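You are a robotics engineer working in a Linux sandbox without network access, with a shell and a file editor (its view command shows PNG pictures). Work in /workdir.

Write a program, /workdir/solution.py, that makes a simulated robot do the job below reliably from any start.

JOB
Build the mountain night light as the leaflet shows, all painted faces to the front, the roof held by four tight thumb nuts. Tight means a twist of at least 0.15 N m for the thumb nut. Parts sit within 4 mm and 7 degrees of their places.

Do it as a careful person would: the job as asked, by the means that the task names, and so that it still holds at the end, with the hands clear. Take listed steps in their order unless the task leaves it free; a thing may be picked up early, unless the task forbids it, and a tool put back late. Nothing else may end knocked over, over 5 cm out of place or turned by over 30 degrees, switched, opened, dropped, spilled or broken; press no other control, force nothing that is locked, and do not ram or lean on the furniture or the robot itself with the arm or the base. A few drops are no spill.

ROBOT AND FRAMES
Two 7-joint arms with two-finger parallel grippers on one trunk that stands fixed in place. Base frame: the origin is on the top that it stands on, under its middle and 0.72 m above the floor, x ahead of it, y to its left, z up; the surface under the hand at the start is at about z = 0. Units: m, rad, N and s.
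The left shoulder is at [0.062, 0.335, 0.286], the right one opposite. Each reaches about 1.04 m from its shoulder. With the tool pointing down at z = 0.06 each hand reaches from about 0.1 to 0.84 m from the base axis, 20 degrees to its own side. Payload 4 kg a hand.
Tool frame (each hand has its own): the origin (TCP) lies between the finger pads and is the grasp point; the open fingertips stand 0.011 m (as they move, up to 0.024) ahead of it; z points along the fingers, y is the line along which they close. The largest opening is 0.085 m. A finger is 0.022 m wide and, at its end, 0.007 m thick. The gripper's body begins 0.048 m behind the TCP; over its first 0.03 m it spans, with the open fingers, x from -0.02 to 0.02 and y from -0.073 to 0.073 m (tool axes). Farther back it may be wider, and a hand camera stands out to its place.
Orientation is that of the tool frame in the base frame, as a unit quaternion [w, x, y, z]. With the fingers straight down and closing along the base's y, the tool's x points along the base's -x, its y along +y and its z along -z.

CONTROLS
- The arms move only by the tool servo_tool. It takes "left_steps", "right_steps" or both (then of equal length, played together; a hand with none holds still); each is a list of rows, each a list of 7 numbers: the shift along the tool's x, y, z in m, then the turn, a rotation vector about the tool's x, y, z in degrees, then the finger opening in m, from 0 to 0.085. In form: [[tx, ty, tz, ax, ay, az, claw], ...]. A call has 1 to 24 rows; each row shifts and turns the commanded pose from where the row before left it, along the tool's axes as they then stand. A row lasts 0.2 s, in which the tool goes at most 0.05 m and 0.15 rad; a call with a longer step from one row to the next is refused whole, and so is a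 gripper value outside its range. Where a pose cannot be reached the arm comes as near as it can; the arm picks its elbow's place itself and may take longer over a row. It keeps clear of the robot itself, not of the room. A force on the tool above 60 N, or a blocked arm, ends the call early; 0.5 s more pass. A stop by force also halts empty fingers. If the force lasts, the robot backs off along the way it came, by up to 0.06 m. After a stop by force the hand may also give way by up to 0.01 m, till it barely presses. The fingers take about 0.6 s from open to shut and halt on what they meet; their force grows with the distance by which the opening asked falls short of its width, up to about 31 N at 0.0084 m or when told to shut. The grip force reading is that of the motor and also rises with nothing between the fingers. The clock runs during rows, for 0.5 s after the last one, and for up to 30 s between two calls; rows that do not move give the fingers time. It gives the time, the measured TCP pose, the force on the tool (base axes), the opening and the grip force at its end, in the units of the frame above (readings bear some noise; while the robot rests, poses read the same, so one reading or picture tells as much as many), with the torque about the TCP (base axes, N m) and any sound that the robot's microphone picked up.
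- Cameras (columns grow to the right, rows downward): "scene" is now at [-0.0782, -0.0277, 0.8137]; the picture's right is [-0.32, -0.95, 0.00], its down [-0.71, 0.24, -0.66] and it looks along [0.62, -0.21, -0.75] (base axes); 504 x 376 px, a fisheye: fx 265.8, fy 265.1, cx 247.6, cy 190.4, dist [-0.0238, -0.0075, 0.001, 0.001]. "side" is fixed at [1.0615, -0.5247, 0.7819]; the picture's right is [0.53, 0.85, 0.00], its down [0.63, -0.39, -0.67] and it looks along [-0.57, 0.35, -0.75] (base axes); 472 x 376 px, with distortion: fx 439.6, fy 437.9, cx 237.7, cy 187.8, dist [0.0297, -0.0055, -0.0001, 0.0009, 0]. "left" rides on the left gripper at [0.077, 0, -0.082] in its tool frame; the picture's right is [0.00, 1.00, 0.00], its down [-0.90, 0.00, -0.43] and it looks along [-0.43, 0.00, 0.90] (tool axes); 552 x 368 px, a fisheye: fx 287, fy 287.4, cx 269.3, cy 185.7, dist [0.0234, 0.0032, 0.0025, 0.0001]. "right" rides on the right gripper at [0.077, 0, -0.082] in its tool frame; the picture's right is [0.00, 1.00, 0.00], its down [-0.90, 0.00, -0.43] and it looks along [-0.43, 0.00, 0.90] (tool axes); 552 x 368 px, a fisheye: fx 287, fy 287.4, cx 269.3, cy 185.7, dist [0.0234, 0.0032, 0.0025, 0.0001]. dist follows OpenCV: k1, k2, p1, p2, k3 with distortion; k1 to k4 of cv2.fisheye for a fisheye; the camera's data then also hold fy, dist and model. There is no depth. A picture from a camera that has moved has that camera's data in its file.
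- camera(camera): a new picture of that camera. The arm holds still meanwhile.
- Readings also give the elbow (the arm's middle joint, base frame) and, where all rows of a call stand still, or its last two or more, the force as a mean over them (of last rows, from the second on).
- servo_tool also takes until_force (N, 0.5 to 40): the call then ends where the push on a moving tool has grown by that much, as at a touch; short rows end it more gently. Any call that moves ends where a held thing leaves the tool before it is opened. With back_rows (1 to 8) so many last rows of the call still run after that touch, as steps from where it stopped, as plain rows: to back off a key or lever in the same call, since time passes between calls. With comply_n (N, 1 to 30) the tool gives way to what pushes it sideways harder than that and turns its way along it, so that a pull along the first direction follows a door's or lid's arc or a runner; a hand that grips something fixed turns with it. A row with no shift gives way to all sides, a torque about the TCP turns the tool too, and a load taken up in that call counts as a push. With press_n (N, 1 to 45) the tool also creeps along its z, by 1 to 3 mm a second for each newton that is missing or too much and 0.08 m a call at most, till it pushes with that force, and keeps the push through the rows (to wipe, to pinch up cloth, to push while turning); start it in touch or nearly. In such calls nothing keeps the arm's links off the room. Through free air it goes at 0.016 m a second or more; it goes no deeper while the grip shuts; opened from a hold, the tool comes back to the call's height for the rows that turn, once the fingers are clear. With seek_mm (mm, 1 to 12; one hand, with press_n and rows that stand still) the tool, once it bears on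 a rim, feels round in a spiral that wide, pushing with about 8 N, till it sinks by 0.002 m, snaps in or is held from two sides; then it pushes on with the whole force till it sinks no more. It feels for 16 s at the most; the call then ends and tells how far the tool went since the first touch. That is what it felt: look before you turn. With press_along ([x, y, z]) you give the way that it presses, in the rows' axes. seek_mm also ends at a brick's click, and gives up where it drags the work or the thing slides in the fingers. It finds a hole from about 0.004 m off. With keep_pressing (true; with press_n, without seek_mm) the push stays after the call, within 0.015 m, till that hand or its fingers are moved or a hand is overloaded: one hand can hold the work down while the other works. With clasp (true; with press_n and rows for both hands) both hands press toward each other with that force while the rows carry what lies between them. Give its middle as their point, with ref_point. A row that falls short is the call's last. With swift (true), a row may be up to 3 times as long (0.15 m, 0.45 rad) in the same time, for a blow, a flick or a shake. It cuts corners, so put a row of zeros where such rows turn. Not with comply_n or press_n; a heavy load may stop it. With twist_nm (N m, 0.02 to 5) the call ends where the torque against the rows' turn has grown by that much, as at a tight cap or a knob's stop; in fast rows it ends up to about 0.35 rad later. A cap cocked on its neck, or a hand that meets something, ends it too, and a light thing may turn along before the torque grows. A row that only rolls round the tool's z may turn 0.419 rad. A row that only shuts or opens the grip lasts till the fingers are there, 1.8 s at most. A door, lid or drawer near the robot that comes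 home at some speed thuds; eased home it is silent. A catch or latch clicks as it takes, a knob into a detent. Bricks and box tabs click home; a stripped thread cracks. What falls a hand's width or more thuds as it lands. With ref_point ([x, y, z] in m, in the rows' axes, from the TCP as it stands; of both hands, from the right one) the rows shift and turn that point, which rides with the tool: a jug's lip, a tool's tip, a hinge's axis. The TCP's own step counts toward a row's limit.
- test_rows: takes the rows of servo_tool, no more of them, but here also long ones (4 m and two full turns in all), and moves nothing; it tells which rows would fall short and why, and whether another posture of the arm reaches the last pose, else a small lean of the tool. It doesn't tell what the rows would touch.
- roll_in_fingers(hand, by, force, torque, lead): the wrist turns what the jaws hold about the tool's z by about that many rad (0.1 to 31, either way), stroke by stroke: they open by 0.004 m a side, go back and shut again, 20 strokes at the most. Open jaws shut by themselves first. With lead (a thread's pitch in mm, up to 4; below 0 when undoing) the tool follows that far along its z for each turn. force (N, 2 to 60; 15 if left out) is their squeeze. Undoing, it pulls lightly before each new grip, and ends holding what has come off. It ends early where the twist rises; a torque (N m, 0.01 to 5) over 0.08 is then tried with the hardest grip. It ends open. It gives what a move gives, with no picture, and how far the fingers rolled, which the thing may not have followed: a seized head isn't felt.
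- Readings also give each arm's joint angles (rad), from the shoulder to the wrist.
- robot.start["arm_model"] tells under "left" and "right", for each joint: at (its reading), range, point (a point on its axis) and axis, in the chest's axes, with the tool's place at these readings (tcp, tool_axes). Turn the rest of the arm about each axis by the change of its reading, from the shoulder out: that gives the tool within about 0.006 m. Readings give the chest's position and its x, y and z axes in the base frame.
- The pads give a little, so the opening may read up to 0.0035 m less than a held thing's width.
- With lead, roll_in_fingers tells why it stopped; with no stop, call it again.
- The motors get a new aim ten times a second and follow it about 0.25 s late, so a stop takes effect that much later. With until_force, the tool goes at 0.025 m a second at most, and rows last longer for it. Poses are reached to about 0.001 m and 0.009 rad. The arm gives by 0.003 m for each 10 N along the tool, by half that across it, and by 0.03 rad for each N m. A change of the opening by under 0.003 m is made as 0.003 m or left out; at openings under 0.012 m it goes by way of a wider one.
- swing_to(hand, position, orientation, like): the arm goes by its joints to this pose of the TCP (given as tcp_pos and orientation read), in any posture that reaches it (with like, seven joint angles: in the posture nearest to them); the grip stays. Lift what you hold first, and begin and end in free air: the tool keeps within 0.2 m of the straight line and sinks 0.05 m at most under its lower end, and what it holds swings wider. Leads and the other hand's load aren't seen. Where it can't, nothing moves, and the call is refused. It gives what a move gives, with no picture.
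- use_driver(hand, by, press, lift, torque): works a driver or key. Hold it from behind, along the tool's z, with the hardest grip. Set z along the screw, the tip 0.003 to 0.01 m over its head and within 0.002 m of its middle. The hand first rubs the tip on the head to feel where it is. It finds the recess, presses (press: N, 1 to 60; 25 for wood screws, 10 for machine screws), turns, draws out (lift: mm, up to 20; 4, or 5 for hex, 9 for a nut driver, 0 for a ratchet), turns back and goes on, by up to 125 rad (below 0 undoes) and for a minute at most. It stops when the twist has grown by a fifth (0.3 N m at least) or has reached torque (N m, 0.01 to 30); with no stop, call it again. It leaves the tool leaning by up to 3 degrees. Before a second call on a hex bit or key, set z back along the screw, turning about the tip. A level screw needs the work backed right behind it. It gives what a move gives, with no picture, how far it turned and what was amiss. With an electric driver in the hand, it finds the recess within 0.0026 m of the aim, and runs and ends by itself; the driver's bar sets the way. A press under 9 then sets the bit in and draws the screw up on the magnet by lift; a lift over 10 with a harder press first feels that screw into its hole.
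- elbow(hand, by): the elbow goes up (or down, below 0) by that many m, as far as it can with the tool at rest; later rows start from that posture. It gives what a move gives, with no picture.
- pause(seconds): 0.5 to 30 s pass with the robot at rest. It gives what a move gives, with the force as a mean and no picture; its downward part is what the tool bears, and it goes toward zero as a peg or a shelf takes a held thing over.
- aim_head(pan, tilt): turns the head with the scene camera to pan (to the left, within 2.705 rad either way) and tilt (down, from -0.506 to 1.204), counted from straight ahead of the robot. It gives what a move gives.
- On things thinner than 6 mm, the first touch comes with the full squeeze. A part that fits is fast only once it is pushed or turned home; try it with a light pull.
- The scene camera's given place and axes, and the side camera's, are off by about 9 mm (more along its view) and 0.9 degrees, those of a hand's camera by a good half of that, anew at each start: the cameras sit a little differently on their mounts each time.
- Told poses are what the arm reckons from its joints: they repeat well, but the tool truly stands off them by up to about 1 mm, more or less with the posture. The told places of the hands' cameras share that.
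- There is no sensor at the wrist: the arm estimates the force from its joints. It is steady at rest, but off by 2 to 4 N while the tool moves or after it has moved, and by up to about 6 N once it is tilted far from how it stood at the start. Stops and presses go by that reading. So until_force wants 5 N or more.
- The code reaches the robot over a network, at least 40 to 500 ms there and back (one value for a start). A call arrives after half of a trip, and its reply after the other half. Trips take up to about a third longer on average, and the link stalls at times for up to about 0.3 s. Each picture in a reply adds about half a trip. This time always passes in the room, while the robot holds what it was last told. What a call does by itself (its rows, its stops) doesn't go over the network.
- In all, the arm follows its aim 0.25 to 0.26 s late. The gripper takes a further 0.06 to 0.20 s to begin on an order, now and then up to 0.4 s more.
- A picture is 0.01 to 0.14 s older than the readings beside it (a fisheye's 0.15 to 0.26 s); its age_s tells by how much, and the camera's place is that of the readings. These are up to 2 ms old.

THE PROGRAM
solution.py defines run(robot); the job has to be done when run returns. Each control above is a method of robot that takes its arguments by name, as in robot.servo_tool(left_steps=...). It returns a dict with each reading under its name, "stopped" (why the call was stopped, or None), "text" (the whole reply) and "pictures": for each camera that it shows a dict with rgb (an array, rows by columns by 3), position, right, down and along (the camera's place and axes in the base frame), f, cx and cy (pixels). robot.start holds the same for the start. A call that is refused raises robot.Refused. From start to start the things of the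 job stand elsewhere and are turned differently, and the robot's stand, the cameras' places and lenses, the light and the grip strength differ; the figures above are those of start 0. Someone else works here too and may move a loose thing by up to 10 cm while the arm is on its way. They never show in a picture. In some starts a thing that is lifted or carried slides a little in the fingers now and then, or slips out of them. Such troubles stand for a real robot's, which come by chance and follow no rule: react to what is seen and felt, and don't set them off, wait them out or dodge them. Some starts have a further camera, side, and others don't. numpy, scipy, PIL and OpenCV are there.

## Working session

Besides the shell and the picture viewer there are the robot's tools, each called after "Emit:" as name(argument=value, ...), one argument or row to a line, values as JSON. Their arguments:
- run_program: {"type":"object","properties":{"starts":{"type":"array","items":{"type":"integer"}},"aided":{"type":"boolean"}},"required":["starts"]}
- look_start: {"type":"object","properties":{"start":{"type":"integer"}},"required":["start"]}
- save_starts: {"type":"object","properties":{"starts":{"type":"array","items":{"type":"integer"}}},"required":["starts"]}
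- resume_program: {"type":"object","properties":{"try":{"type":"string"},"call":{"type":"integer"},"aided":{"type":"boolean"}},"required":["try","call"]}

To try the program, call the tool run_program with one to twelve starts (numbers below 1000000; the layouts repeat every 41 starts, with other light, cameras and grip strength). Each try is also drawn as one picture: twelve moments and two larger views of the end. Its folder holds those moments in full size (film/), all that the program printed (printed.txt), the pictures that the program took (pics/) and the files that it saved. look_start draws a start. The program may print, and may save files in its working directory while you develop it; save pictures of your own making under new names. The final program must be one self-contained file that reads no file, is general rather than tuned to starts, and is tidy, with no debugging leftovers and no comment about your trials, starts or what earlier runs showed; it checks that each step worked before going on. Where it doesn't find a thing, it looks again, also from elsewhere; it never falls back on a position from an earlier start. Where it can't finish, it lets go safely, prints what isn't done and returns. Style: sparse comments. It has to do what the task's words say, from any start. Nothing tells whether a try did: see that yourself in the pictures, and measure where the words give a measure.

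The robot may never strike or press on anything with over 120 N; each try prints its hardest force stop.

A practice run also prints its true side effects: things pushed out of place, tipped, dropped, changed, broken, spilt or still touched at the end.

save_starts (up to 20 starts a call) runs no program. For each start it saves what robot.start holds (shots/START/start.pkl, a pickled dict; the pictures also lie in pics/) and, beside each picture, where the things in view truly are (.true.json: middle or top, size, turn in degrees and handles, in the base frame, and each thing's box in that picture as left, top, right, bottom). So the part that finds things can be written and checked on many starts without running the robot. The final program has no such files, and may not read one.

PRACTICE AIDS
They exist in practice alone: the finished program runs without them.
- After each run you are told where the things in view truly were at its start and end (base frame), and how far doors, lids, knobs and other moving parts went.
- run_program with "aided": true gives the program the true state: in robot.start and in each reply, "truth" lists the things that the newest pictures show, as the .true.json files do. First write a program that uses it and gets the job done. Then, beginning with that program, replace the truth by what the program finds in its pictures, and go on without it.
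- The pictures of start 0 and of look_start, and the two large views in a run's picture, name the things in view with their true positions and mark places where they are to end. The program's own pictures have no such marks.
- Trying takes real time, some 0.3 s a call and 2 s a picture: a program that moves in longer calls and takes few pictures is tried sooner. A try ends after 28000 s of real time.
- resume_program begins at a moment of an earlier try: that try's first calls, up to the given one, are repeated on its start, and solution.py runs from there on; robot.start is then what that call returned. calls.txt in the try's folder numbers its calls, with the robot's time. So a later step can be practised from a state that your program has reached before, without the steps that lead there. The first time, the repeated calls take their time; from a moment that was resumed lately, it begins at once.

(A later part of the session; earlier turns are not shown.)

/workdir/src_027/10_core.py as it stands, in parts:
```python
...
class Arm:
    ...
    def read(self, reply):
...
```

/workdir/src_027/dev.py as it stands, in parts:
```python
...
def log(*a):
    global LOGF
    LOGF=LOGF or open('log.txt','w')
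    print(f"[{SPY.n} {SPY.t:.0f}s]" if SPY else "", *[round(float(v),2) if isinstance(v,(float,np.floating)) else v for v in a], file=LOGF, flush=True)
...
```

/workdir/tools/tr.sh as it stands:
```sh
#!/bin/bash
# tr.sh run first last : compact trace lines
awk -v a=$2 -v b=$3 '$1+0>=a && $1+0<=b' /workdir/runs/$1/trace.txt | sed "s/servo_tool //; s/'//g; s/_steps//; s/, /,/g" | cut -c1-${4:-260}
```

Emit:
run_program(
  starts=[57,58,59,61,62,63,64,66,67,69,70,72],
  aided=true,
)

```text
start 57: the program ran to its end; ended at 1627 s after 713 calls; force stops 0; side effects: none; picture: runs/027_start57/film.png
truly, at the start (base frame, m): night light base middle [0.479, -0.129, 0.079], turned 5.0 degrees; title plate middle [0.251, -0.271, 0.022], turned 5.0 degrees; tent figure middle [0.491, -0.255, 0.029], turned 5.0 degrees; pine figure middle [0.433, -0.261, 0.035], turned 5.0 degrees; cabin figure middle [0.551, -0.25, 0.03], turned 5.0 degrees; forest panel middle [0.248, -0.234, 0.037], turned 5.0 degrees; hill panel middle [0.244, -0.197, 0.042], turned 5.0 degrees; mountain panel middle [0.241, -0.16, 0.054], turned 5.0 degrees; sky panel middle [0.238, -0.123, 0.063], turned 5.0 degrees; side screen middle [0.234, -0.085, 0.063], turned 5.0 degrees; side screen middle [0.23, -0.046, 0.063], turned 5.0 degrees; light bar middle [0.468, -0.015, 0.021], turned 5.0 degrees; night light roof middle [0.693, -0.052, 0.034], turned 5.0 degrees; corner pillar middle [0.634, -0.172, 0.058], turned 5.0 degrees; corner pillar middle [0.682, -0.167, 0.058], turned 5.0 degrees; corner pillar middle [0.729, -0.163, 0.058], turned 5.0 degrees
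truly, at the end (base frame, m): night light base middle [0.482, -0.127, 0.079], turned 4.0 degrees; title plate middle [0.486, -0.187, 0.036], turned 4.0 degrees; tent figure middle [0.484, -0.166, 0.043], turned 4.0 degrees; pine figure middle [0.443, -0.169, 0.049], turned 4.0 degrees; cabin figure middle [0.525, -0.163, 0.044], turned 4.0 degrees; forest panel middle [0.484, -0.145, 0.051], turned 4.0 degrees; hill panel middle [0.482, -0.125, 0.056], turned 4.0 degrees; mountain panel middle [0.48, -0.105, 0.068], turned 4.0 degrees; sky panel middle [0.477, -0.068, 0.077], turned 4.0 degrees; side screen middle [0.404, -0.133, 0.077], turned 94.0 degrees; side screen middle [0.559, -0.121, 0.077], turned 94.0 degrees; light bar middle [0.478, -0.087, 0.035], turned 4.0 degrees; night light roof middle [0.482, -0.127, 0.147], turned 4.0 degrees; corner pillar middle [0.4, -0.075, 0.084], turned 4.0 degrees; corner pillar middle [0.555, -0.063, 0.084], turned 0.0 degrees; corner pillar middle [0.408, -0.191, 0.084], turned 5.0 degrees
ALL DONE

start 58: the program ran to its end; ended at 1876 s after 900 calls; force stops 0; side effects: none; picture: runs/027_start58/film.png
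truly, at the start (base frame, m): night light base middle [0.443, -0.051, 0.079], turned 39.0 degrees; title plate middle [0.33, -0.295, 0.022], turned 39.0 degrees; tent figure middle [0.522, -0.15, 0.029], turned 39.0 degrees; pine figure middle [0.477, -0.186, 0.035], turned 39.0 degrees; cabin figure middle [0.569, -0.113, 0.03], turned 39.0 degrees; forest panel middle [0.307, -0.266, 0.037], turned 39.0 degrees; hill panel middle [0.284, -0.237, 0.042], turned 39.0 degrees; mountain panel middle [0.261, -0.208, 0.054], turned 39.0 degrees; sky panel middle [0.238, -0.179, 0.063], turned 39.0 degrees; side screen middle [0.213, -0.149, 0.063], turned 39.0 degrees; side screen middle [0.189, -0.118, 0.063], turned 39.0 degrees; light bar middle [0.371, 0.039, 0.021], turned 39.0 degrees; night light roof middle [0.579, 0.131, 0.034], turned 39.0 degrees; corner pillar middle [0.595, -0.002, 0.058], turned 39.0 degrees; corner pillar middle [0.633, 0.028, 0.058], turned 39.0 degrees; corner pillar middle [0.67, 0.058, 0.058], turned 39.0 degrees
truly, at the end (base frame, m): night light base middle [0.446, -0.053, 0.079], turned 38.0 degrees; title plate middle [0.483, -0.1, 0.036], turned 38.0 degrees; tent figure middle [0.47, -0.084, 0.043], turned 38.0 degrees; pine figure middle [0.437, -0.109, 0.049], turned 38.0 degrees; cabin figure middle [0.502, -0.059, 0.044], turned 38.0 degrees; forest panel middle [0.457, -0.067, 0.051], turned 38.0 degrees; hill panel middle [0.445, -0.051, 0.056], turned 38.0 degrees; mountain panel middle [0.433, -0.035, 0.068], turned 38.0 degrees; sky panel middle [0.41, -0.006, 0.077], turned 38.0 degrees; side screen middle [0.385, -0.101, 0.077], turned -53.0 degrees; side screen middle [0.508, -0.005, 0.077], turned -52.0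 degrees; light bar middle [0.422, -0.021, 0.035], turned 38.0 degrees; night light roof middle [0.446, -0.053, 0.147], turned 38.0 degrees; corner pillar middle [0.349, -0.055, 0.084], turned 38.0 degrees; corner pillar middle [0.472, 0.041, 0.084], turned 38.0 degrees; corner pillar middle [0.42, -0.146, 0.084], turned 38.0 degrees
right screen 2 mishaps; roof 1 mishaps; nut 2 1 mishaps; ALL DONE

start 59: the program ran to its end; ended at 1863 s after 780 calls; force stops 0; side effects: none; picture: runs/027_start59/film.png
truly, at the start (base frame, m): night light base middle [0.469, -0.158, 0.079], turned 0.0 degrees; title plate middle [0.229, -0.279, 0.022], turned 0.0 degrees; tent figure middle [0.469, -0.285, 0.029], turned 0.0 degrees; pine figure middle [0.411, -0.286, 0.035], turned 0.0 degrees; cabin figure middle [0.529, -0.285, 0.03], turned 0.0 degrees; forest panel middle [0.229, -0.242, 0.037], turned 0.0 degrees; hill panel middle [0.229, -0.205, 0.042], turned 0.0 degrees; mountain panel middle [0.229, -0.168, 0.054], turned 0.0 degrees; sky panel middle [0.229, -0.131, 0.063], turned 0.0 degrees; side screen middle [0.228, -0.092, 0.063], turned 0.0 degrees; side screen middle [0.228, -0.053, 0.063], turned 0.0 degrees; light bar middle [0.468, -0.043, 0.021], turned 0.0 degrees; night light roof middle [0.688, -0.101, 0.034], turned 0.0 degrees; corner pillar middle [0.619, -0.215, 0.058], turned 0.0 degrees; corner pillar middle [0.667, -0.215, 0.058], turned 0.0 degrees; corner pillar middle [0.715, -0.215, 0.058], turned 0.0 degrees
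truly, at the end (base frame, m): night light base middle [0.473, -0.157, 0.079], turned -1.0 degrees; title plate middle [0.472, -0.217, 0.036], turned -1.0 degrees; tent figure middle [0.472, -0.196, 0.043], turned -1.0 degrees; pine figure middle [0.43, -0.195, 0.049], turned -1.0 degrees; cabin figure middle [0.512, -0.197, 0.044], turned -1.0 degrees; forest panel middle [0.473, -0.175, 0.051], turned -2.0 degrees; hill panel middle [0.473, -0.155, 0.056], turned -2.0 degrees; mountain panel middle [0.473, -0.135, 0.068], turned -2.0 degrees; sky panel middle [0.474, -0.098, 0.077], turned -1.0 degrees; side screen middle [0.395, -0.155, 0.077], turned 89.0 degrees; side screen middle [0.551, -0.158, 0.077], turned 89.0 degrees; light bar middle [0.474, -0.116, 0.035], turned -1.0 degrees; night light roof middle [0.473, -0.157, 0.147], turned -1.0 degrees; corner pillar middle [0.393, -0.213, 0.084], turned 0.0 degrees; corner pillar middle [0.553, -0.1, 0.084], turned -1.0 degrees; corner pillar middle [0.55, -0.216, 0.084], turned 3.0 degrees
sky 1 mishaps; nut 2 1 mishaps; ALL DONE

start 61: the program ran to its end; ended at 1680 s after 711 calls; force stops 0; side effects: none; picture: runs/027_start61/film.png
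truly, at the start (base frame, m): night light base middle [0.533, -0.212, 0.079], turned -5.0 degrees; title plate middle [0.285, -0.313, 0.022], turned -5.0 degrees; tent figure middle [0.523, -0.339, 0.029], turned -5.0 degrees; pine figure middle [0.465, -0.334, 0.035], turned -5.0 degrees; cabin figure middle [0.583, -0.344, 0.03], turned -5.0 degrees; forest panel middle [0.287, -0.276, 0.037], turned -5.0 degrees; hill panel middle [0.29, -0.239, 0.042], turned -5.0 degrees; mountain panel middle [0.293, -0.202, 0.054], turned -5.0 degrees; sky panel middle [0.296, -0.165, 0.063], turned -5.0 degrees; side screen middle [0.299, -0.126, 0.063], turned -5.0 degrees; side screen middle [0.303, -0.088, 0.063], turned -5.0 degrees; light bar middle [0.543, -0.098, 0.021], turned -5.0 degrees; night light roof middle [0.757, -0.173, 0.034], turned -5.0 degrees; corner pillar middle [0.678, -0.281, 0.058], turned -5.0 degrees; corner pillar middle [0.726, -0.285, 0.058], turned -5.0 degrees; corner pillar middle [0.774, -0.289, 0.058], turned -5.0 degrees
truly, at the end (base frame, m): night light base middle [0.538, -0.214, 0.079], turned -6.0 degrees; title plate middle [0.531, -0.273, 0.036], turned -7.0 degrees; tent figure middle [0.533, -0.252, 0.043], turned -6.0 degrees; pine figure middle [0.492, -0.248, 0.049], turned -7.0 degrees; cabin figure middle [0.573, -0.257, 0.044], turned -7.0 degrees; forest panel middle [0.535, -0.232, 0.051], turned -7.0 degrees; hill panel middle [0.538, -0.212, 0.056], turned -7.0 degrees; mountain panel middle [0.54, -0.192, 0.068], turned -6.0 degrees; sky panel middle [0.544, -0.155, 0.077], turned -7.0 degrees; side screen middle [0.461, -0.205, 0.077], turned 83.0 degrees; side screen middle [0.615, -0.222, 0.077], turned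 83.0 degrees; light bar middle [0.543, -0.173, 0.035], turned -6.0 degrees; night light roof middle [0.538, -0.214, 0.147], turned -7.0 degrees; corner pillar middle [0.467, -0.147, 0.084], turned -6.0 degrees; corner pillar middle [0.622, -0.165, 0.084], turned -5.0 degrees; corner pillar middle [0.454, -0.262, 0.084], turned -7.0 degrees
ALL DONE

start 62: the program ran to its end; ended at 2302 s after 1030 calls; force stops 0; side effects: none; picture: runs/027_start62/film.png
truly, at the start (base frame, m): night light base middle [0.458, -0.16, 0.079], turned 6.0 degrees; title plate middle [0.231, -0.304, 0.022], turned 6.0 degrees; tent figure middle [0.471, -0.286, 0.029], turned 6.0 degrees; pine figure middle [0.413, -0.292, 0.035], turned 6.0 degrees; cabin figure middle [0.53, -0.28, 0.03], turned 6.0 degrees; forest panel middle [0.228, -0.267, 0.037], turned 6.0 degrees; hill panel middle [0.224, -0.23, 0.042], turned 6.0 degrees; mountain panel middle [0.22, -0.193, 0.054], turned 6.0 degrees; sky panel middle [0.216, -0.157, 0.063], turned 6.0 degrees; side screen middle [0.212, -0.118, 0.063], turned 6.0 degrees; side screen middle [0.208, -0.079, 0.063], turned 6.0 degrees; light bar middle [0.446, -0.045, 0.021], turned 6.0 degrees; night light roof middle [0.671, -0.08, 0.034], turned 6.0 degrees; corner pillar middle [0.613, -0.201, 0.058], turned 6.0 degrees; corner pillar middle [0.661, -0.196, 0.058], turned 6.0 degrees; corner pillar middle [0.708, -0.191, 0.058], turned 6.0 degrees
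truly, at the end (base frame, m): night light base middle [0.465, -0.158, 0.079], turned 5.0 degrees; title plate middle [0.47, -0.218, 0.036], turned 5.0 degrees; tent figure middle [0.468, -0.197, 0.043], turned 5.0 degrees; pine figure middle [0.427, -0.2, 0.049], turned 5.0 degrees; cabin figure middle [0.508, -0.193, 0.044], turned 5.0 degrees; forest panel middle [0.466, -0.176, 0.051], turned 5.0 degrees; hill panel middle [0.464, -0.156, 0.056], turned 5.0 degrees; mountain panel middle [0.463, -0.136, 0.068], turned 5.0 degrees; sky panel middle [0.459, -0.099, 0.077], turned 5.0 degrees; side screen middle [0.387, -0.164, 0.077], turned 95.0 degrees; side screen middle [0.543, -0.151, 0.077], turned 95.0 degrees; light bar middle [0.462, -0.117, 0.035], turned 5.0 degrees; night light roof middle [0.465, -0.158, 0.147], turned 5.0 degrees; corner pillar middle [0.382, -0.106, 0.084], turned 4.0 degrees; corner pillar middle [0.537, -0.094, 0.084], turned 10.0 degrees; corner pillar middle [0.391, -0.222, 0.084], turned 5.0 degrees
tightening nut 2 4 mishaps; ALL DONE
tightening nut 4 File "solution.py", line 1710, in call
    if s.t>DEV.get('cap',2300): raise RuntimeError('dev time cap')
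                                ^^^^^^^^^^^^^^^^^^^^^^^^^^^^^^^^^^
RuntimeError: dev time cap

start 63: the program ran to its end; ended at 1894 s after 772 calls; force stops 0; side effects: none; picture: runs/027_start63/film.png
truly, at the start (base frame, m): night light base middle [0.445, 0.013, 0.079], turned 39.0 degrees; title plate middle [0.335, -0.232, 0.022], turned 39.0 degrees; tent figure middle [0.525, -0.085, 0.029], turned 39.0 degrees; pine figure middle [0.48, -0.122, 0.035], turned 39.0 degrees; cabin figure middle [0.572, -0.047, 0.03], turned 39.0 degrees; forest panel middle [0.312, -0.203, 0.037], turned 39.0 degrees; hill panel middle [0.288, -0.175, 0.042], turned 39.0 degrees; mountain panel middle [0.265, -0.146, 0.054], turned 39.0 degrees; sky panel middle [0.241, -0.118, 0.063], turned 39.0 degrees; side screen middle [0.217, -0.087, 0.063], turned 39.0 degrees; side screen middle [0.192, -0.057, 0.063], turned 39.0 degrees; light bar middle [0.372, 0.102, 0.021], turned 39.0 degrees; night light roof middle [0.579, 0.196, 0.034], turned 39.0 degrees; corner pillar middle [0.597, 0.064, 0.058], turned 39.0 degrees; corner pillar middle [0.634, 0.094, 0.058], turned 39.0 degrees; corner pillar middle [0.671, 0.125, 0.058], turned 39.0 degrees
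truly, at the end (base frame, m): night light base middle [0.446, 0.012, 0.079], turned 38.0 degrees; title plate middle [0.483, -0.035, 0.036], turned 38.0 degrees; tent figure middle [0.47, -0.019, 0.043], turned 38.0 degrees; pine figure middle [0.438, -0.045, 0.049], turned 38.0 degrees; cabin figure middle [0.502, 0.006, 0.044], turned 38.0 degrees; forest panel middle [0.457, -0.002, 0.051], turned 38.0 degrees; hill panel middle [0.445, 0.013, 0.056], turned 38.0 degrees; mountain panel middle [0.433, 0.029, 0.068], turned 38.0 degrees; sky panel middle [0.41, 0.058, 0.077], turned 38.0 degrees; side screen middle [0.385, -0.037, 0.077], turned -52.0 degrees; side screen middle [0.507, 0.06, 0.077], turned -52.0 degrees; light bar middle [0.421, 0.043, 0.035], turned 38.0 degrees; night light roof middle [0.447, 0.012, 0.147], turned 38.0 degrees; corner pillar middle [0.349, 0.009, 0.084], turned 28.0 degrees; corner pillar middle [0.471, 0.106, 0.084], turned 38.0 degrees; corner pillar middle [0.421, -0.082, 0.084], turned 41.0 degrees
hill 1 mishaps; nut 1 1 mishaps; ALL DONE

start 64: the program ran to its end; ended at 2092 s after 971 calls; force stops 0; side effects: none; picture: runs/027_start64/film.png
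truly, at the start (base frame, m): night light base middle [0.477, -0.2, 0.079], turned 0.0 degrees; title plate middle [0.238, -0.321, 0.022], turned 0.0 degrees; tent figure middle [0.478, -0.327, 0.029], turned 0.0 degrees; pine figure middle [0.42, -0.327, 0.035], turned 0.0 degrees; cabin figure middle [0.538, -0.326, 0.03], turned 0.0 degrees; forest panel middle [0.238, -0.284, 0.037], turned 0.0 degrees; hill panel middle [0.238, -0.247, 0.042], turned 0.0 degrees; mountain panel middle [0.238, -0.21, 0.054], turned 0.0 degrees; sky panel middle [0.237, -0.173, 0.063], turned 0.0 degrees; side screen middle [0.237, -0.134, 0.063], turned 0.0 degrees; side screen middle [0.237, -0.095, 0.063], turned 0.0 degrees; light bar middle [0.477, -0.085, 0.021], turned 0.0 degrees; night light roof middle [0.697, -0.141, 0.034], turned 0.0 degrees; corner pillar middle [0.628, -0.256, 0.058], turned 0.0 degrees; corner pillar middle [0.676, -0.255, 0.058], turned 0.0 degrees; corner pillar middle [0.724, -0.255, 0.058], turned 0.0 degrees
truly, at the end (base frame, m): night light base middle [0.482, -0.202, 0.079], turned -1.0 degrees; title plate middle [0.482, -0.261, 0.036], turned -1.0 degrees; tent figure middle [0.482, -0.241, 0.043], turned -1.0 degrees; pine figure middle [0.44, -0.24, 0.049], turned -1.0 degrees; cabin figure middle [0.522, -0.241, 0.044], turned -2.0 degrees; forest panel middle [0.482, -0.22, 0.051], turned -1.0 degrees; hill panel middle [0.482, -0.2, 0.056], turned -1.0 degrees; mountain panel middle [0.483, -0.18, 0.068], turned -1.0 degrees; sky panel middle [0.484, -0.143, 0.077], turned -1.0 degrees; side screen middle [0.405, -0.2, 0.077], turned 89.0 degrees; side screen middle [0.56, -0.203, 0.077], turned 89.0 degrees; light bar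 middle [0.483, -0.161, 0.035], turned -1.0 degrees; night light roof middle [0.482, -0.202, 0.148], turned -1.0 degrees; corner pillar middle [0.559, -0.261, 0.084], turned -1.0 degrees; corner pillar middle [0.406, -0.142, 0.084], turned 11.0 degrees; corner pillar middle [0.404, -0.258, 0.084], turned -4.0 degrees
cabin 1 mishaps; left screen 1 mishaps; right screen 1 mishaps; tightening nut 4 1 mishaps; ALL DONE

start 66: the program ran to its end; ended at 1882 s after 916 calls; force stops 0; side effects: none; picture: runs/027_start66/film.png
truly, at the start (base frame, m): night light base middle [0.449, -0.032, 0.079], turned 42.0 degrees; title plate middle [0.349, -0.281, 0.022], turned 42.0 degrees; tent figure middle [0.533, -0.127, 0.029], turned 42.0 degrees; pine figure middle [0.49, -0.165, 0.035], turned 42.0 degrees; cabin figure middle [0.578, -0.087, 0.03], turned 42.0 degrees; forest panel middle [0.325, -0.253, 0.037], turned 42.0 degrees; hill panel middle [0.3, -0.226, 0.042], turned 42.0 degrees; mountain panel middle [0.275, -0.198, 0.054], turned 42.0 degrees; sky panel middle [0.251, -0.17, 0.063], turned 42.0 degrees; side screen middle [0.225, -0.141, 0.063], turned 42.0 degrees; side screen middle [0.199, -0.112, 0.063], turned 42.0 degrees; light bar middle [0.372, 0.054, 0.021], turned 42.0 degrees; night light roof middle [0.575, 0.157, 0.034], turned 42.0 degrees; corner pillar middle [0.599, 0.026, 0.058], turned 42.0 degrees; corner pillar middle [0.634, 0.057, 0.058], turned 42.0 degrees; corner pillar middle [0.67, 0.089, 0.058], turned 42.0 degrees
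truly, at the end (base frame, m): night light base middle [0.456, -0.033, 0.079], turned 40.0 degrees; title plate middle [0.494, -0.079, 0.036], turned 39.0 degrees; tent figure middle [0.48, -0.063, 0.043], turned 39.0 degrees; pine figure middle [0.449, -0.09, 0.049], turned 40.0 degrees; cabin figure middle [0.512, -0.037, 0.044], turned 39.0 degrees; forest panel middle [0.468, -0.047, 0.051], turned 40.0 degrees; hill panel middle [0.455, -0.031, 0.056], turned 39.0 degrees; mountain panel middle [0.442, -0.016, 0.068], turned 40.0 degrees; sky panel middle [0.419, 0.012, 0.077], turned 40.0 degrees; side screen middle [0.396, -0.083, 0.077], turned -51.0 degrees; side screen middle [0.516, 0.016, 0.077], turned -51.0 degrees; light bar middle [0.43, -0.002, 0.035], turned 40.0 degrees; night light roof middle [0.456, -0.034, 0.147], turned 40.0 degrees; corner pillar middle [0.553, -0.028, 0.084], turned 40.0 degrees; corner pillar middle [0.479, 0.061, 0.084], turned 38.0 degrees; corner pillar middle [0.433, -0.128, 0.084], turned 39.0 degrees
mountain 1 mishaps; ALL DONE

start 67: the program ran to its end; ended at 1707 s after 749 calls; force stops 0; side effects: none; picture: runs/027_start67/film.png
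truly, at the start (base frame, m): night light base middle [0.484, -0.206, 0.079], turned -1.0 degrees; title plate middle [0.242, -0.322, 0.022], turned -1.0 degrees; tent figure middle [0.482, -0.333, 0.029], turned -1.0 degrees; pine figure middle [0.424, -0.332, 0.035], turned -1.0 degrees; cabin figure middle [0.542, -0.334, 0.03], turned -1.0 degrees; forest panel middle [0.242, -0.285, 0.037], turned -1.0 degrees; hill panel middle [0.243, -0.248, 0.042], turned -1.0 degrees; mountain panel middle [0.243, -0.211, 0.054], turned -1.0 degrees; sky panel middle [0.244, -0.174, 0.063], turned -1.0 degrees; side screen middle [0.245, -0.135, 0.063], turned -1.0 degrees; side screen middle [0.245, -0.096, 0.063], turned -1.0 degrees; light bar middle [0.485, -0.091, 0.021], turned -1.0 degrees; night light roof middle [0.704, -0.153, 0.034], turned -1.0 degrees; corner pillar middle [0.633, -0.266, 0.058], turned -1.0 degrees; corner pillar middle [0.681, -0.266, 0.058], turned -1.0 degrees; corner pillar middle [0.729, -0.267, 0.058], turned -1.0 degrees
truly, at the end (base frame, m): night light base middle [0.488, -0.209, 0.079], turned -2.0 degrees; title plate middle [0.486, -0.268, 0.036], turned -2.0 degrees; tent figure middle [0.486, -0.248, 0.043], turned -2.0 degrees; pine figure middle [0.445, -0.246, 0.049], turned -2.0 degrees; cabin figure middle [0.527, -0.249, 0.044], turned -2.0 degrees; forest panel middle [0.487, -0.227, 0.051], turned -2.0 degrees; hill panel middle [0.488, -0.207, 0.056], turned -2.0 degrees; mountain panel middle [0.489, -0.187, 0.068], turned -2.0 degrees; sky panel middle [0.49, -0.15, 0.077], turned -2.0 degrees; side screen middle [0.41, -0.206, 0.077], turned 88.0 degrees; side screen middle [0.566, -0.212, 0.077], turned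 88.0 degrees; light bar middle [0.49, -0.168, 0.035], turned -2.0 degrees; night light roof middle [0.488, -0.209, 0.147], turned -2.0 degrees; corner pillar middle [0.412, -0.148, 0.084], turned -2.0 degrees; corner pillar middle [0.568, -0.154, 0.084], turned -4.0 degrees; corner pillar middle [0.408, -0.263, 0.084], turned -2.0 degrees
tent 1 mishaps; ALL DONE

start 69: the program ran to its end; ended at 770 s after 651 calls; force stops 0; side effects: none; picture: runs/027_start69/film.png
truly, at the start (base frame, m): night light base middle [0.485, -0.18, 0.079], turned 2.0 degrees; title plate middle [0.249, -0.308, 0.022], turned 2.0 degrees; tent figure middle [0.489, -0.307, 0.029], turned 2.0 degrees; pine figure middle [0.431, -0.309, 0.035], turned 2.0 degrees; cabin figure middle [0.549, -0.304, 0.03], turned 2.0 degrees; forest panel middle [0.248, -0.271, 0.037], turned 2.0 degrees; hill panel middle [0.247, -0.234, 0.042], turned 2.0 degrees; mountain panel middle [0.245, -0.197, 0.054], turned 2.0 degrees; sky panel middle [0.244, -0.16, 0.063], turned 2.0 degrees; side screen middle [0.243, -0.121, 0.063], turned 2.0 degrees; side screen middle [0.241, -0.082, 0.063], turned 2.0 degrees; light bar middle [0.481, -0.065, 0.021], turned 2.0 degrees; night light roof middle [0.703, -0.115, 0.034], turned 2.0 degrees; corner pillar middle [0.637, -0.231, 0.058], turned 2.0 degrees; corner pillar middle [0.685, -0.229, 0.058], turned 2.0 degrees; corner pillar middle [0.733, -0.228, 0.058], turned 2.0 degrees
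truly, at the end (base frame, m): night light base middle [0.485, -0.18, 0.079], turned 2.0 degrees; title plate middle [0.246, -0.302, 0.034], turned 2.0 degrees; tent figure middle [0.489, -0.306, 0.029], turned 2.0 degrees; pine figure middle [0.431, -0.308, 0.035], turned 2.0 degrees; cabin figure middle [0.549, -0.304, 0.03], turned 2.0 degrees; forest panel middle [0.248, -0.271, 0.037], turned 2.0 degrees; hill panel middle [0.247, -0.234, 0.042], turned 2.0 degrees; mountain panel middle [0.245, -0.197, 0.054], turned 2.0 degrees; sky panel middle [0.244, -0.16, 0.063], turned 2.0 degrees; side screen middle [0.243, -0.121, 0.063], turned 2.0 degrees; side screen middle [0.241, -0.082, 0.063], turned 2.0 degrees; light bar middle [0.481, -0.065, 0.021], turned 2.0 degrees; night light roof middle [0.484, -0.18, 0.048], turned 2.0 degrees; corner pillar middle [0.637, -0.231, 0.058], turned 2.0 degrees; corner pillar middle [0.685, -0.229, 0.058], turned 2.0 degrees; corner pillar middle [0.733, -0.228, 0.058], turned 2.0 degrees
FAILED title plate 8 mishaps; FAILED pine 8 mishaps; FAILED tent 8 mishaps; FAILED cabin 8 mishaps; FAILED forest 8 mishaps; FAILED hill 8 mishaps; FAILED mountain 8 mishaps; FAILED light bar 8 mishaps; FAILED sky 8 mishaps; FAILED left screen 8 mishaps; FAILED right screen 8 mishaps; FAILED pillar 1 8 mishaps; FAILED pillar 2 8 mishaps; FAILED pillar 3 8 mishaps; FAILED pillar 4 8 mishaps; roof 5 mishaps;

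start 70: the program ran to its end; ended at 1130 s after 674 calls; force stops 0; side effects: light cabin is still touched; picture: runs/027_start70/film.png
truly, at the start (base frame, m): night light base middle [0.446, -0.041, 0.079], turned 39.0 degrees; title plate middle [0.334, -0.285, 0.022], turned 39.0 degrees; tent figure middle [0.526, -0.14, 0.029], turned 39.0 degrees; pine figure middle [0.48, -0.177, 0.035], turned 39.0 degrees; cabin figure middle [0.572, -0.103, 0.03], turned 39.0 degrees; forest panel middle [0.311, -0.256, 0.037], turned 39.0 degrees; hill panel middle [0.288, -0.228, 0.042], turned 39.0 degrees; mountain panel middle [0.265, -0.199, 0.054], turned 39.0 degrees; sky panel middle [0.242, -0.17, 0.063], turned 39.0 degrees; side screen middle [0.217, -0.139, 0.063], turned 39.0 degrees; side screen middle [0.193, -0.109, 0.063], turned 39.0 degrees; light bar middle [0.374, 0.048, 0.021], turned 39.0 degrees; night light roof middle [0.582, 0.141, 0.034], turned 39.0 degrees; corner pillar middle [0.599, 0.008, 0.058], turned 39.0 degrees; corner pillar middle [0.636, 0.038, 0.058], turned 39.0 degrees; corner pillar middle [0.674, 0.068, 0.058], turned 39.0 degrees
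truly, at the end (base frame, m): night light base middle [0.446, -0.041, 0.079], turned 39.0 degrees; title plate middle [0.484, -0.088, 0.036], turned 39.0 degrees; tent figure middle [0.471, -0.072, 0.043], turned 39.0 degrees; pine figure middle [0.438, -0.098, 0.049], turned 39.0 degrees; cabin figure middle [0.478, -0.052, 0.382], turned -52.0 degrees; forest panel middle [0.311, -0.256, 0.037], turned 39.0 degrees; hill panel middle [0.288, -0.228, 0.042], turned 39.0 degrees; mountain panel middle [0.265, -0.199, 0.054], turned 39.0 degrees; sky panel middle [0.242, -0.17, 0.063], turned 39.0 degrees; side screen middle [0.217, -0.139, 0.063], turned 39.0 degrees; side screen middle [0.193, -0.109, 0.063], turned 39.0 degrees; light bar middle [0.374, 0.048, 0.021], turned 39.0 degrees; night light roof middle [0.582, 0.141, 0.034], turned 39.0 degrees; corner pillar middle [0.599, 0.008, 0.058], turned 39.0 degrees; corner pillar middle [0.636, 0.038, 0.058], turned 39.0 degrees; corner pillar middle [0.674, 0.068, 0.058], turned 39.0 degrees
solution.py:1312: UserWarning: Gimbal lock detected. Setting third angle to zero since it is not possible to uniquely determine all angles.
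  plan = self.plan_pinch(part, pose, *setting)
pine 1 mishaps; FAILED cabin 8 mishaps; FAILED forest 8 mishaps; FAILED hill 8 mishaps; FAILED mountain 8 mishaps; FAILED light bar 8 mishaps; FAILED sky 8 mishaps; FAILED left screen 8 mishaps; FAILED right screen 8 mishaps; FAILED pillar 1 8 mishaps; FAILED pillar 2 8 mishaps; FAILED pillar 3 8 mishaps; FAILED pillar 4 8 mishaps; FAILED roof 8 mishaps;

start 72: the program ran to its end; ended at 1908 s after 1030 calls; force stops 0; side effects: none; picture: runs/027_start72/film.png
truly, at the start (base frame, m): night light base middle [0.444, -0.003, 0.079], turned 40.0 degrees; title plate middle [0.335, -0.248, 0.022], turned 40.0 degrees; tent figure middle [0.524, -0.101, 0.029], turned 40.0 degrees; pine figure middle [0.48, -0.138, 0.035], turned 40.0 degrees; cabin figure middle [0.571, -0.063, 0.03], turned 40.0 degrees; forest panel middle [0.311, -0.22, 0.037], turned 40.0 degrees; hill panel middle [0.288, -0.191, 0.042], turned 40.0 degrees; mountain panel middle [0.264, -0.163, 0.054], turned 40.0 degrees; sky panel middle [0.241, -0.134, 0.063], turned 40.0 degrees; side screen middle [0.216, -0.104, 0.063], turned 40.0 degrees; side screen middle [0.191, -0.074, 0.063], turned 40.0 degrees; light bar middle [0.37, 0.086, 0.021], turned 40.0 degrees; night light roof middle [0.577, 0.181, 0.034], turned 40.0 degrees; corner pillar middle [0.596, 0.049, 0.058], turned 40.0 degrees; corner pillar middle [0.633, 0.079, 0.058], turned 40.0 degrees; corner pillar middle [0.67, 0.11, 0.058], turned 40.0 degrees
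truly, at the end (base frame, m): night light base middle [0.444, -0.003, 0.079], turned 40.0 degrees; title plate middle [0.482, -0.049, 0.036], turned 39.0 degrees; tent figure middle [0.508, -0.068, 0.01], turned 47.0 degrees; pine figure middle [0.436, -0.06, 0.049], turned 40.0 degrees; cabin figure middle [0.499, -0.007, 0.044], turned 40.0 degrees; forest panel middle [0.455, -0.017, 0.051], turned 40.0 degrees; hill panel middle [0.442, -0.002, 0.056], turned 39.0 degrees; mountain panel middle [0.429, 0.014, 0.068], turned 40.0 degrees; sky panel middle [0.225, -0.109, 0.071], turned 40.0 degrees; side screen middle [0.212, -0.099, 0.063], turned 40.0 degrees; side screen middle [0.503, 0.047, 0.077], turned -50.0 degrees; light bar middle [0.418, 0.029, 0.035], turned 40.0 degrees; night light roof middle [0.577, 0.181, 0.034], turned 40.0 degrees; corner pillar middle [0.346, -0.008, 0.084], turned 40.0 degrees; corner pillar middle [0.467, 0.092, 0.084], turned 40.0 degrees; corner pillar middle [0.42, -0.098, 0.084], turned 39.0 degrees
solution.py:1337: UserWarning: Gimbal lock detected. Setting third angle to zero since it is not possible to uniquely determine all angles.
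  and self.plan_pinch(part, Pose(0.9 * way) * pose, relief, *setting)):
solution.py:1312: UserWarning: Gimbal lock detected. Setting third angle to zero since it is not possible to uniquely determine all angles.
  plan = self.plan_pinch(part, pose, *setting)
pine 3 mishaps; FAILED tent 8 mishaps; cabin 1 mishaps; forest 1 mishaps; FAILED sky 8 mishaps; FAILED left screen 6 mishaps; pillar 4 File "solution.py", line 1710, in call
    if s.t>DEV.get('cap',2300): raise RuntimeError('dev time cap')
                                ^^^^^^^^^^^^^^^^^^^^^^^^^^^^^^^^^^
RuntimeError: dev time cap
```

```bash
cd /workdir; for s in 57 58 59 61 62 63 64 66 67; do echo "#### $s $(grep real runs/027_start$s/log.txt)"; grep -E "TROUBLE|in hand|fallen|standing|pick up|shove" runs/027_start$s/log.txt | tr -s ' ' | cut -c1-140; done
```

```text
#### 57 [713 1627s] real 7146.17
#### 58 [900 1876s] real 8135.22
[321 521s] in hand [-0.6 -0.42] 0.75 [ 0.1 -3.06 0.24] 0.9 1574
[321 521s] TROUBLE it does not go in
[359 578s] in hand [-0.37 -0.14] 0.83 [-0.15 -5.19 0.04] 0.94 1611
[359 578s] TROUBLE it does not go in
[529 858s] TROUBLE it does not go in
[615 1098s] TROUBLE it slipped out of the fingers
#### 59 [780 1862s] real 7682.09
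[297 557s] in hand [-0.35 0.99] 0.76 [ 0.65 -6.28 0.06] 0.91 890
[297 557s] TROUBLE it does not go in
[505 1040s] TROUBLE it slipped out of the fingers
#### 61 [711 1680s] real 7306.59
#### 62 [1030 2302s] real 14436.05
[695 1598s] TROUBLE the nut does not come tight
[749 1730s] TROUBLE the nut does not come tight
[803 1858s] TROUBLE the nut does not come tight
[857 1987s] TROUBLE the nut does not come tight
#### 63 [772 1894s] real 7992.09
[202 396s] in hand [-0.48 0.17] 0.87 [ 0.22 -3.67 -0.23] 0.87 638
[202 396s] TROUBLE it does not go in
[436 847s] TROUBLE the fingers did not close on it
#### 64 [971 2092s] real 8605.59
[127 242s] TROUBLE it slipped out of the fingers
[153 276s] fallen 0.32 [ 60.96 -126.98 -5.15 2.26 -0.29 1.52] 1059
[153 276s] standing 0.45 [ 0. 0.16 -0. 0. 0. -1.5 ]
[171 323s] in hand [-0.34 0.54] 0.6 [ 0.87 -0.02 0.23] 0.83 146
[346 608s] in hand [-0.29 0.28] 0.66 [-0.65 -4.46 0.37] 0.93 1575
[346 608s] TROUBLE it does not go in
[370 648s] TROUBLE it slipped out of the fingers
[396 679s] fallen 0.4 [-240.28 106.62 82.54 -0.77 0.09 178.87] 2069
[396 679s] standing 0.44 [ 0. 0.1 -0. 0. 0. -1. ]
[415 727s] in hand [-0.5 0.17] 0.63 [ 0.64 -0.17 -0.27] 0.91 1560
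[920 1975s] TROUBLE the nut does not come tight
#### 66 [916 1882s] real 10049.71
[225 378s] in hand [-0.24 0.2 ] 0.82 [ 6.43 3.74 -6.48] 0.91 710
[225 378s] TROUBLE it does not go in
#### 67 [749 1707s] real 7547.44
[144 260s] in hand [0.12 0.16] 0.72 [ 0.26 -3.61 -0.19] 0.87 147
[144 260s] TROUBLE it does not go in
```

```bash
cd /workdir && sed -n '/== title plate$/,/== pine/p' runs/027_start69/log.txt | tr -s ' ' | cut -c1-150 | head -14; sed -n '/== cabin$/,/== forest/p' runs/027_start70/log.txt | tr -s ' '| cut -c1-150 | head -20
```

```text
[53 110s] == title plate
[56 114s] refit panel rack [ 0.65 -0.44 0.19 -0.11] 0.95 146
[56 114s] chose [-19.3 -0. 29.36 180. -16. 180. ] 1.16
[62 126s] gripped [ 0.02 -0.21 0.07 0.11 0.1 0.33] 4.0 36.0 [-0.9 -2.9 0.2]
[65 130s] dropped at row 1
[65 130s] TROUBLE dropped on purpose
[68 137s] == title plate+1
[71 144s] refit panel rack [ 0.26 0.25 0.18 -0.07] 0.92 125
[91 174s] fallen 0.36 [-243.41 -113.56 -3.47 -0.31 0.45 -2.24] 2631
[91 174s] standing 0.16 [ 0. 0.94 -0.07 0. 0. -9. ]
[91 174s] standing 0.04 [ 0. -0.94 -0.07 0. 0. 9. ]
[91 174s] pick up 36 55.37 left True [ 12.53 0. 29.18 0. -13. 180. ] 4.0 [ 257.88 -299.46 59.65 2.06 -12.54 177.71]
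[96 212s] TROUBLE a pose is out of reach
[99 216s] == title plate+2
[183 412s] == cabin
[186 415s] refit figure rack [ 0.1 -0.3 -0.24 0.02] 1.0 184
[186 415s] chose [ -2.54 0. 40.17 0. -6. 180. ] 0.0
[191 425s] gripped [-0.14 0.54 -0.75 0.15 -0.23 0.15] 4.1 30.0 [ 0.8 -0.1 2.5]
[194 430s] dropped at row 0
[194 430s] TROUBLE dropped on purpose
[197 434s] == cabin+1
[200 437s] refit figure rack [-0.14 -0.13 -0.44 -0.06] 1.0 184
[221 475s] fallen 0.36 [ 24.48 -130.56 7.57 -173.15 -43.08 166.4 ] 722
[221 475s] standing 0.08 [ 0. 0.31 -0.01 -0. 0. -3. ]
[221 475s] standing 0.06 [ 0. -0.94 -0.07 -0. 0. 9. ]
[221 475s] pick up 30 39.5 right False [ 18.28 0. -21.24 180. 30. -0. ] 4.0 [ 551.39 -130.65 69.15 38.79 13.68 -169.82]
[227 511s] pinch 1.04 [-0.6 -1.3 -0.7]
[229 514s] gripped [-0.04 -0.06 -0.43 0.14 0.09 -0.08] 4.1 30.1 [-0.5 -1.1 -1.1]
[239 545s] pinch 1.37 [-1.8 0.6 0.6]
[241 548s] gripped [-0.24 0.3 0.12 0.09 -0.1 -0.13] 4.1 30.1 [-1.7 0.5 0.7]
[246 560s] TROUBLE a pose is out of reach
[249 564s] == cabin+2
[251 569s] TROUBLE a pose is out of reach
[254 573s] == cabin+3
```

```bash
cd /workdir && cat > tools/tq.py <<'E'
import re,sys,glob,numpy as np
A=[]
for f in sorted(glob.glob(f'runs/{sys.argv[1]}_*/log.txt')):
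    L=open(f).read().split('\n'); row=[]; out=[]
    for l in L:
        if '== ' in l and 'tight' in l: row=[]; out.append((l.split('nut ')[-1],row))
        if ' twist ' in l: row.append([float(v) for v in re.findall(r'-?\d+\.?\d*',l.split('twist')[1])])
    s=f.split('start')[1].split('/')[0]
    for n,r in out:
        if len(r)<2: continue
        r=np.array(r); d=r[1:,8]-r[0,8]
        print(s,f'{n:4}',f'grip {r[1,7]:.0f} side Tz {d[0]:.2f} lag {r[1,9]-r[0,9]:.2f}',*[f'| Tz {x[8]-r[0,8]:5.2f} drift {np.hypot(x[1],x[2]):.1f} z {x[3]:4.1f} F {np.hypot(x[4],x[5]):.0f} {x[6]:.0f}' for x in r[2:]])
        if len(r)==4: A.append([d[0]/r[1,7]*30,(r[1,9]-r[0,9])/r[1,7]*30,d[1],d[2]])
print(np.mean(A,0),np.std(A,0))
E
python3 tools/tq.py 027
```

```text
57 1    grip 39 side Tz 0.16 lag 0.26
57 2    grip 39 side Tz 0.22 lag 0.13
57 3    grip 39 side Tz 0.22 lag 0.17
57 4    grip 38 side Tz 0.15 lag 0.20
58 1    grip 41 side Tz 0.19 lag 0.26
58 2    grip 41 side Tz 0.16 lag 0.24
58 3    grip 41 side Tz 0.07 lag 0.22
58 4    grip 40 side Tz 0.10 lag 0.16
59 1    grip 38 side Tz 0.20 lag 0.22
59 2    grip 38 side Tz 0.28 lag 0.26
59 3    grip 38 side Tz 0.24 lag 0.21
59 4    grip 38 side Tz 0.21 lag 0.23
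61 1    grip 40 side Tz 0.27 lag 0.13
61 2    grip 40 side Tz 0.23 lag 0.26
61 3    grip 40 side Tz 0.26 lag 0.19
61 4    grip 39 side Tz 0.25 lag 0.19
62 1    grip 22 side Tz 0.14 lag 0.14 | Tz  0.22 drift 4.3 z -0.5 F 3 38 | Tz  0.24 drift 0.7 z -0.7 F 0 36
62 2    grip 22 side Tz 0.07 lag -0.07 | Tz  0.21 drift 4.4 z -0.7 F 8 35 | Tz  0.21 drift 1.2 z -0.4 F 1 38
62 2+1  grip 21 side Tz 0.07 lag 0.01
62 2+2  grip 22 side Tz 0.00 lag 0.01
62 2+3  grip 22 side Tz 0.13 lag -0.06
62 2+4  grip 22 side Tz 0.08 lag 0.10
62 3    grip 22 side Tz 0.13 lag -0.02 | Tz  0.08 drift 3.6 z -0.4 F 9 35 | Tz  0.25 drift 3.8 z  0.0 F 7 37
62 4    grip 22 side Tz 0.06 lag 0.12 | Tz  0.19 drift 5.1 z -0.2 F 10 36 | Tz  0.15 drift 2.6 z  0.0 F 4 36
63 1    grip 42 side Tz 0.24 lag 0.19
63 2    grip 42 side Tz 0.22 lag 0.26
63 3    grip 42 side Tz 0.23 lag 0.20
63 4    grip 41 side Tz 0.27 lag 0.19
64 1    grip 27 side Tz 0.16 lag 0.11 | Tz  0.26 drift 3.2 z -0.5 F 6 35 | Tz  0.28 drift 2.6 z -0.4 F 5 36
64 2    grip 27 side Tz 0.13 lag 0.11 | Tz  0.04 drift 2.3 z -0.6 F 5 37 | Tz  0.21 drift 5.7 z -0.4 F 6 37
64 3    grip 27 side Tz 0.07 lag 0.12 | Tz  0.18 drift 4.3 z -0.6 F 6 35 | Tz  0.07 drift 2.6 z -0.1 F 1 38
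64 4    grip 27 side Tz -0.03 lag 0.04 | Tz  0.08 drift 2.4 z -0.9 F 2 36 | Tz  0.18 drift 2.5 z -0.3 F 3 36
64 4+1  grip 26 side Tz 0.18 lag 0.17
66 1    grip 20 side Tz 0.06 lag 0.05 | Tz  0.23 drift 2.8 z -0.8 F 4 38 | Tz  0.20 drift 1.0 z -0.6 F 2 37
66 2    grip 20 side Tz 0.09 lag 0.10 | Tz  0.22 drift 4.9 z -0.2 F 8 35 | Tz  0.13 drift 2.6 z -0.3 F 3 37
66 3    grip 20 side Tz 0.07 lag 0.11 | Tz  0.25 drift 4.9 z -0.6 F 9 37 | Tz  0.21 drift 3.7 z -0.5 F 6 37
66 4    grip 20 side Tz 0.03 lag 0.14 | Tz  0.14 drift 5.2 z -0.1 F 8 36 | Tz  0.12 drift 3.2 z -0.4 F 4 36
67 1    grip 44 side Tz 0.24 lag 0.27
67 2    grip 43 side Tz 0.28 lag 0.18
67 3    grip 43 side Tz 0.25 lag 0.31
67 4    grip 42 side Tz 0.25 lag 0.26
[0.10774596 0.10512624 0.175      0.1875    ] [0.06110755 0.08764076 0.0700595  0.05775307]
```

```bash
cd /workdir && bash tools/tr.sh 027_start69 92 101 420; bash tools/tr.sh 027_start70 241 250 420
```

```text
92 194.3 {right: 24} [0.355,-0.4804,0.3815] [-0.8,0.8,-1.0] [-0.02,-0.07,-0.02] 0.0849 0.2 [-2.648,-0.122,-1.902,1.569,-0.197,1.536,0.248] None ["right joints allow a turn about the tools z of: [4.014,-2.793]"]
93 196.3 {right: 7} [0.3811,-0.5601,0.3993] [-1.3,0.4,-0.2] [0.11,-0.18,0.01] 0.0849 0.1 [-2.965,-0.422,-1.787,1.319,-0.415,1.714,-0.304] None ["right joints allow a turn about the tools z of: [3.142,-3.491]"]
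94 205.3 swing_to {hand: right,position: [0.38,-0.56,0.4],orientation: [4.6906693763513654e-17,0.7660444431189781,-0.6427876096865393,-3.9359389436709925e-17],like: [0.17659265358979326,0.42200000000000015,1.3545926535897932,1.319,-0.41500000000000004,1.7140000000000004,-0.3039999999999998]} [0.3799,-0.5603,0.3994] [-0.8,1.0,1.0] [-0.03,-0.11,0.02] 0.0849 0.1 [0.265,0.34,1.307,1.375,-0.33,1.669,-0.405] None []
95 209.7 {left: 18} [0.4501,-0.136,0.358] [-0.7,0.8,-1.1] [-0.14,-0.12,0.12] 0.0853 0.0 [0.995,0.831,0.545,0.456,-0.412,1.904,-0.782] None ["left joints allow a turn about the tools z of: [4.014,-2.269]"]
96 211.7 {left: 10} [0.2762,-0.2714,0.2249] [-1.5,1.2,-3.0] [-0.23,-0.29,0.11] 0.0139 0.1 [1.557,0.855,0.641,0.922,-0.316,1.379,-1.115] None [left hand out of reach,approached as far as the arm can: row 7 (row 7: the arm would meet the other arm; short by 0.012 m and 0.0 rad),"left joints allow a turn about the tools z of: [3.665,-0.524]"]
97 212.5 {right: 1} [0.3798,-0.5606,0.4004] [-0.5,0.8,0.7] [-0.06,-0.02,0.06] 0.0849 0.1 [0.262,0.339,1.304,1.374,-0.328,1.67,-0.398] None ["right joints allow a turn about the tools z of: [0.0,-3.665]"]
98 213.8 {left: 3} [0.2764,-0.2705,0.2556] [-2.2,-1.3,0.7] [0.27,-0.22,-0.03] 0.0139 0.1 [1.539,0.838,0.639,0.848,-0.307,1.461,-1.122] None ["left joints allow a turn about the tools z of: [4.538,-2.094]"]
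99 215.7 elbow {hand: left,by: 0.2} [0.276,-0.2707,0.2551] [-2.2,-0.5,-1.7] [-0.11,-0.33,0.07] 0.0139 0.0 [1.356,0.798,0.133,0.838,0.075,1.435,-1.311] None [left hand out of reach,approached as far as the arm can: row 1]
100 216.5 {left: 24} [0.2766,-0.2708,0.2734] [-4.0,-0.7,-2.6] [0.03,-0.54,0.52] 0.0139 0.0 [1.354,0.796,0.134,0.784,0.072,1.491,-1.302] None [left hand out of reach,approached as far as the arm can: row 1 (row 1: the arm would meet the other arm; short by 0.019 m and 0.0 rad),"left joints allow a turn about the tools z of: [4.712,-1.047]"]
101 217.3 {right: 1} [0.3797,-0.559,0.4004] [0.3,0.5,1.9] [0.06,0.12,0.14] 0.0849 0.1 [0.271,0.337,1.309,1.375,-0.328,1.67,-0.41] None ["right joints allow a turn about the tools z of: [0.0,-3.665]"]
241 548.0 {left: 3} [0.4494,0.0332,0.3791] [-1.7,0.5,0.7] [0.22,0.12,0.34] 0.0041 30.1 [2.285,-0.744,1.904,2.005,-0.997,0.771,2.251] None ["left joints allow a turn about the tools z of: [2.793,-5.411]"]
242 549.9 {right: 3} [0.4496,-0.0336,0.3804] [-0.2,0.6,-2.1] [-0.26,0.12,0.04] 0.0099 0.1 [-0.061,0.408,-0.054,1.976,-1.421,1.396,-0.646] None ["right joints allow a turn about the tools z of: [2.269,-3.665]"]
243 551.7 {right: 4} [0.4492,-0.0531,0.3839] [-0.5,1.2,-1.6] [-0.32,0.01,-0.13] 0.0099 0.0 [-0.099,0.401,-0.037,1.972,-1.388,1.44,-0.649] None ["right joints allow a turn about the tools z of: [2.269,-3.665]"]
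244 553.4 {right: 3} [0.4469,-0.1416,0.4025] [-0.6,1.9,-1.1] [-0.35,0.07,-0.07] 0.0099 0.1 [-0.269,0.391,0.035,1.906,-1.243,1.642,-0.677] None ["right joints allow a turn about the tools z of: [2.269,-3.84]"]
245 556.6 {right: 11} [0.3809,-0.5599,0.3998] [-0.3,-0.1,0.5] [-0.05,0.14,-0.02] 0.0099 0.1 [-0.394,0.197,0.304,1.344,-0.063,1.618,-0.707] None ["right joints allow a turn about the tools z of: [2.443,-3.84]"]
246 560.2 {left: 13} [0.4486,-0.0269,0.255] [0.8,-0.1,1.2] [0.16,0.07,-0.01] 0.0041 30.2 [3.061,-0.993,1.667,1.302,0.695,1.475,1.552] None [left hand out of reach,approached as far as the arm can: row 11 (row 11: joint 1 at its end (1 is at the shoulder); short by 0.006 m and 0.052 rad),"left joints allow a turn about the tools z of: [1.571,-4.538]"]
247 561.4 {right: 1} [0.3798,-0.5598,0.3997] [0.1,-0.6,0.3] [0.16,0.1,-0.09] 0.0099 0.0 [-0.386,0.187,0.3,1.36,-0.049,1.6,-0.709] None ["right joints allow a turn about the tools z of: [2.443,-3.84]"]
248 563.0 {left: 3} [0.4502,-0.0253,0.2755] [0.8,0.3,0.7] [-0.08,0.13,0.13] 0.0041 29.5 [3.058,-0.935,1.71,1.271,0.621,1.477,1.602] None [left hand out of reach,approached as far as the arm can: row 3 (row 3: joint 1 at its end (1 is at the shoulder); short by 0.01 m and 0.017 rad),"left joints allow a turn about the tools z of: [1.571,-4.712]"]
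249 564.5 elbow {hand: left,by: 0.2} [0.4502,-0.0253,0.2753] [0.9,0.3,0.7] [-0.08,0.14,0.13] 0.0041 30.1 [3.058,-0.937,1.71,1.271,0.623,1.477,1.602] None [left hand out of reach,approached as far as the arm can: row 1]
250 567.8 {left: 24} [0.4688,-0.0334,0.2571] [-0.1,0.3,0.6] [-0.09,-0.03,0.1] 0.0041 29.9 [3.061,-0.892,1.63,1.511,0.981,1.328,0.063] None [left hand out of reach,approached as far as the arm can: row 11 (row 11: joint 1 at its end (1 is at the shoulder); short by 0.003 m and 0.122 rad),"left joints allow a turn about the tools z of: [2.967,-3.142]"]
```

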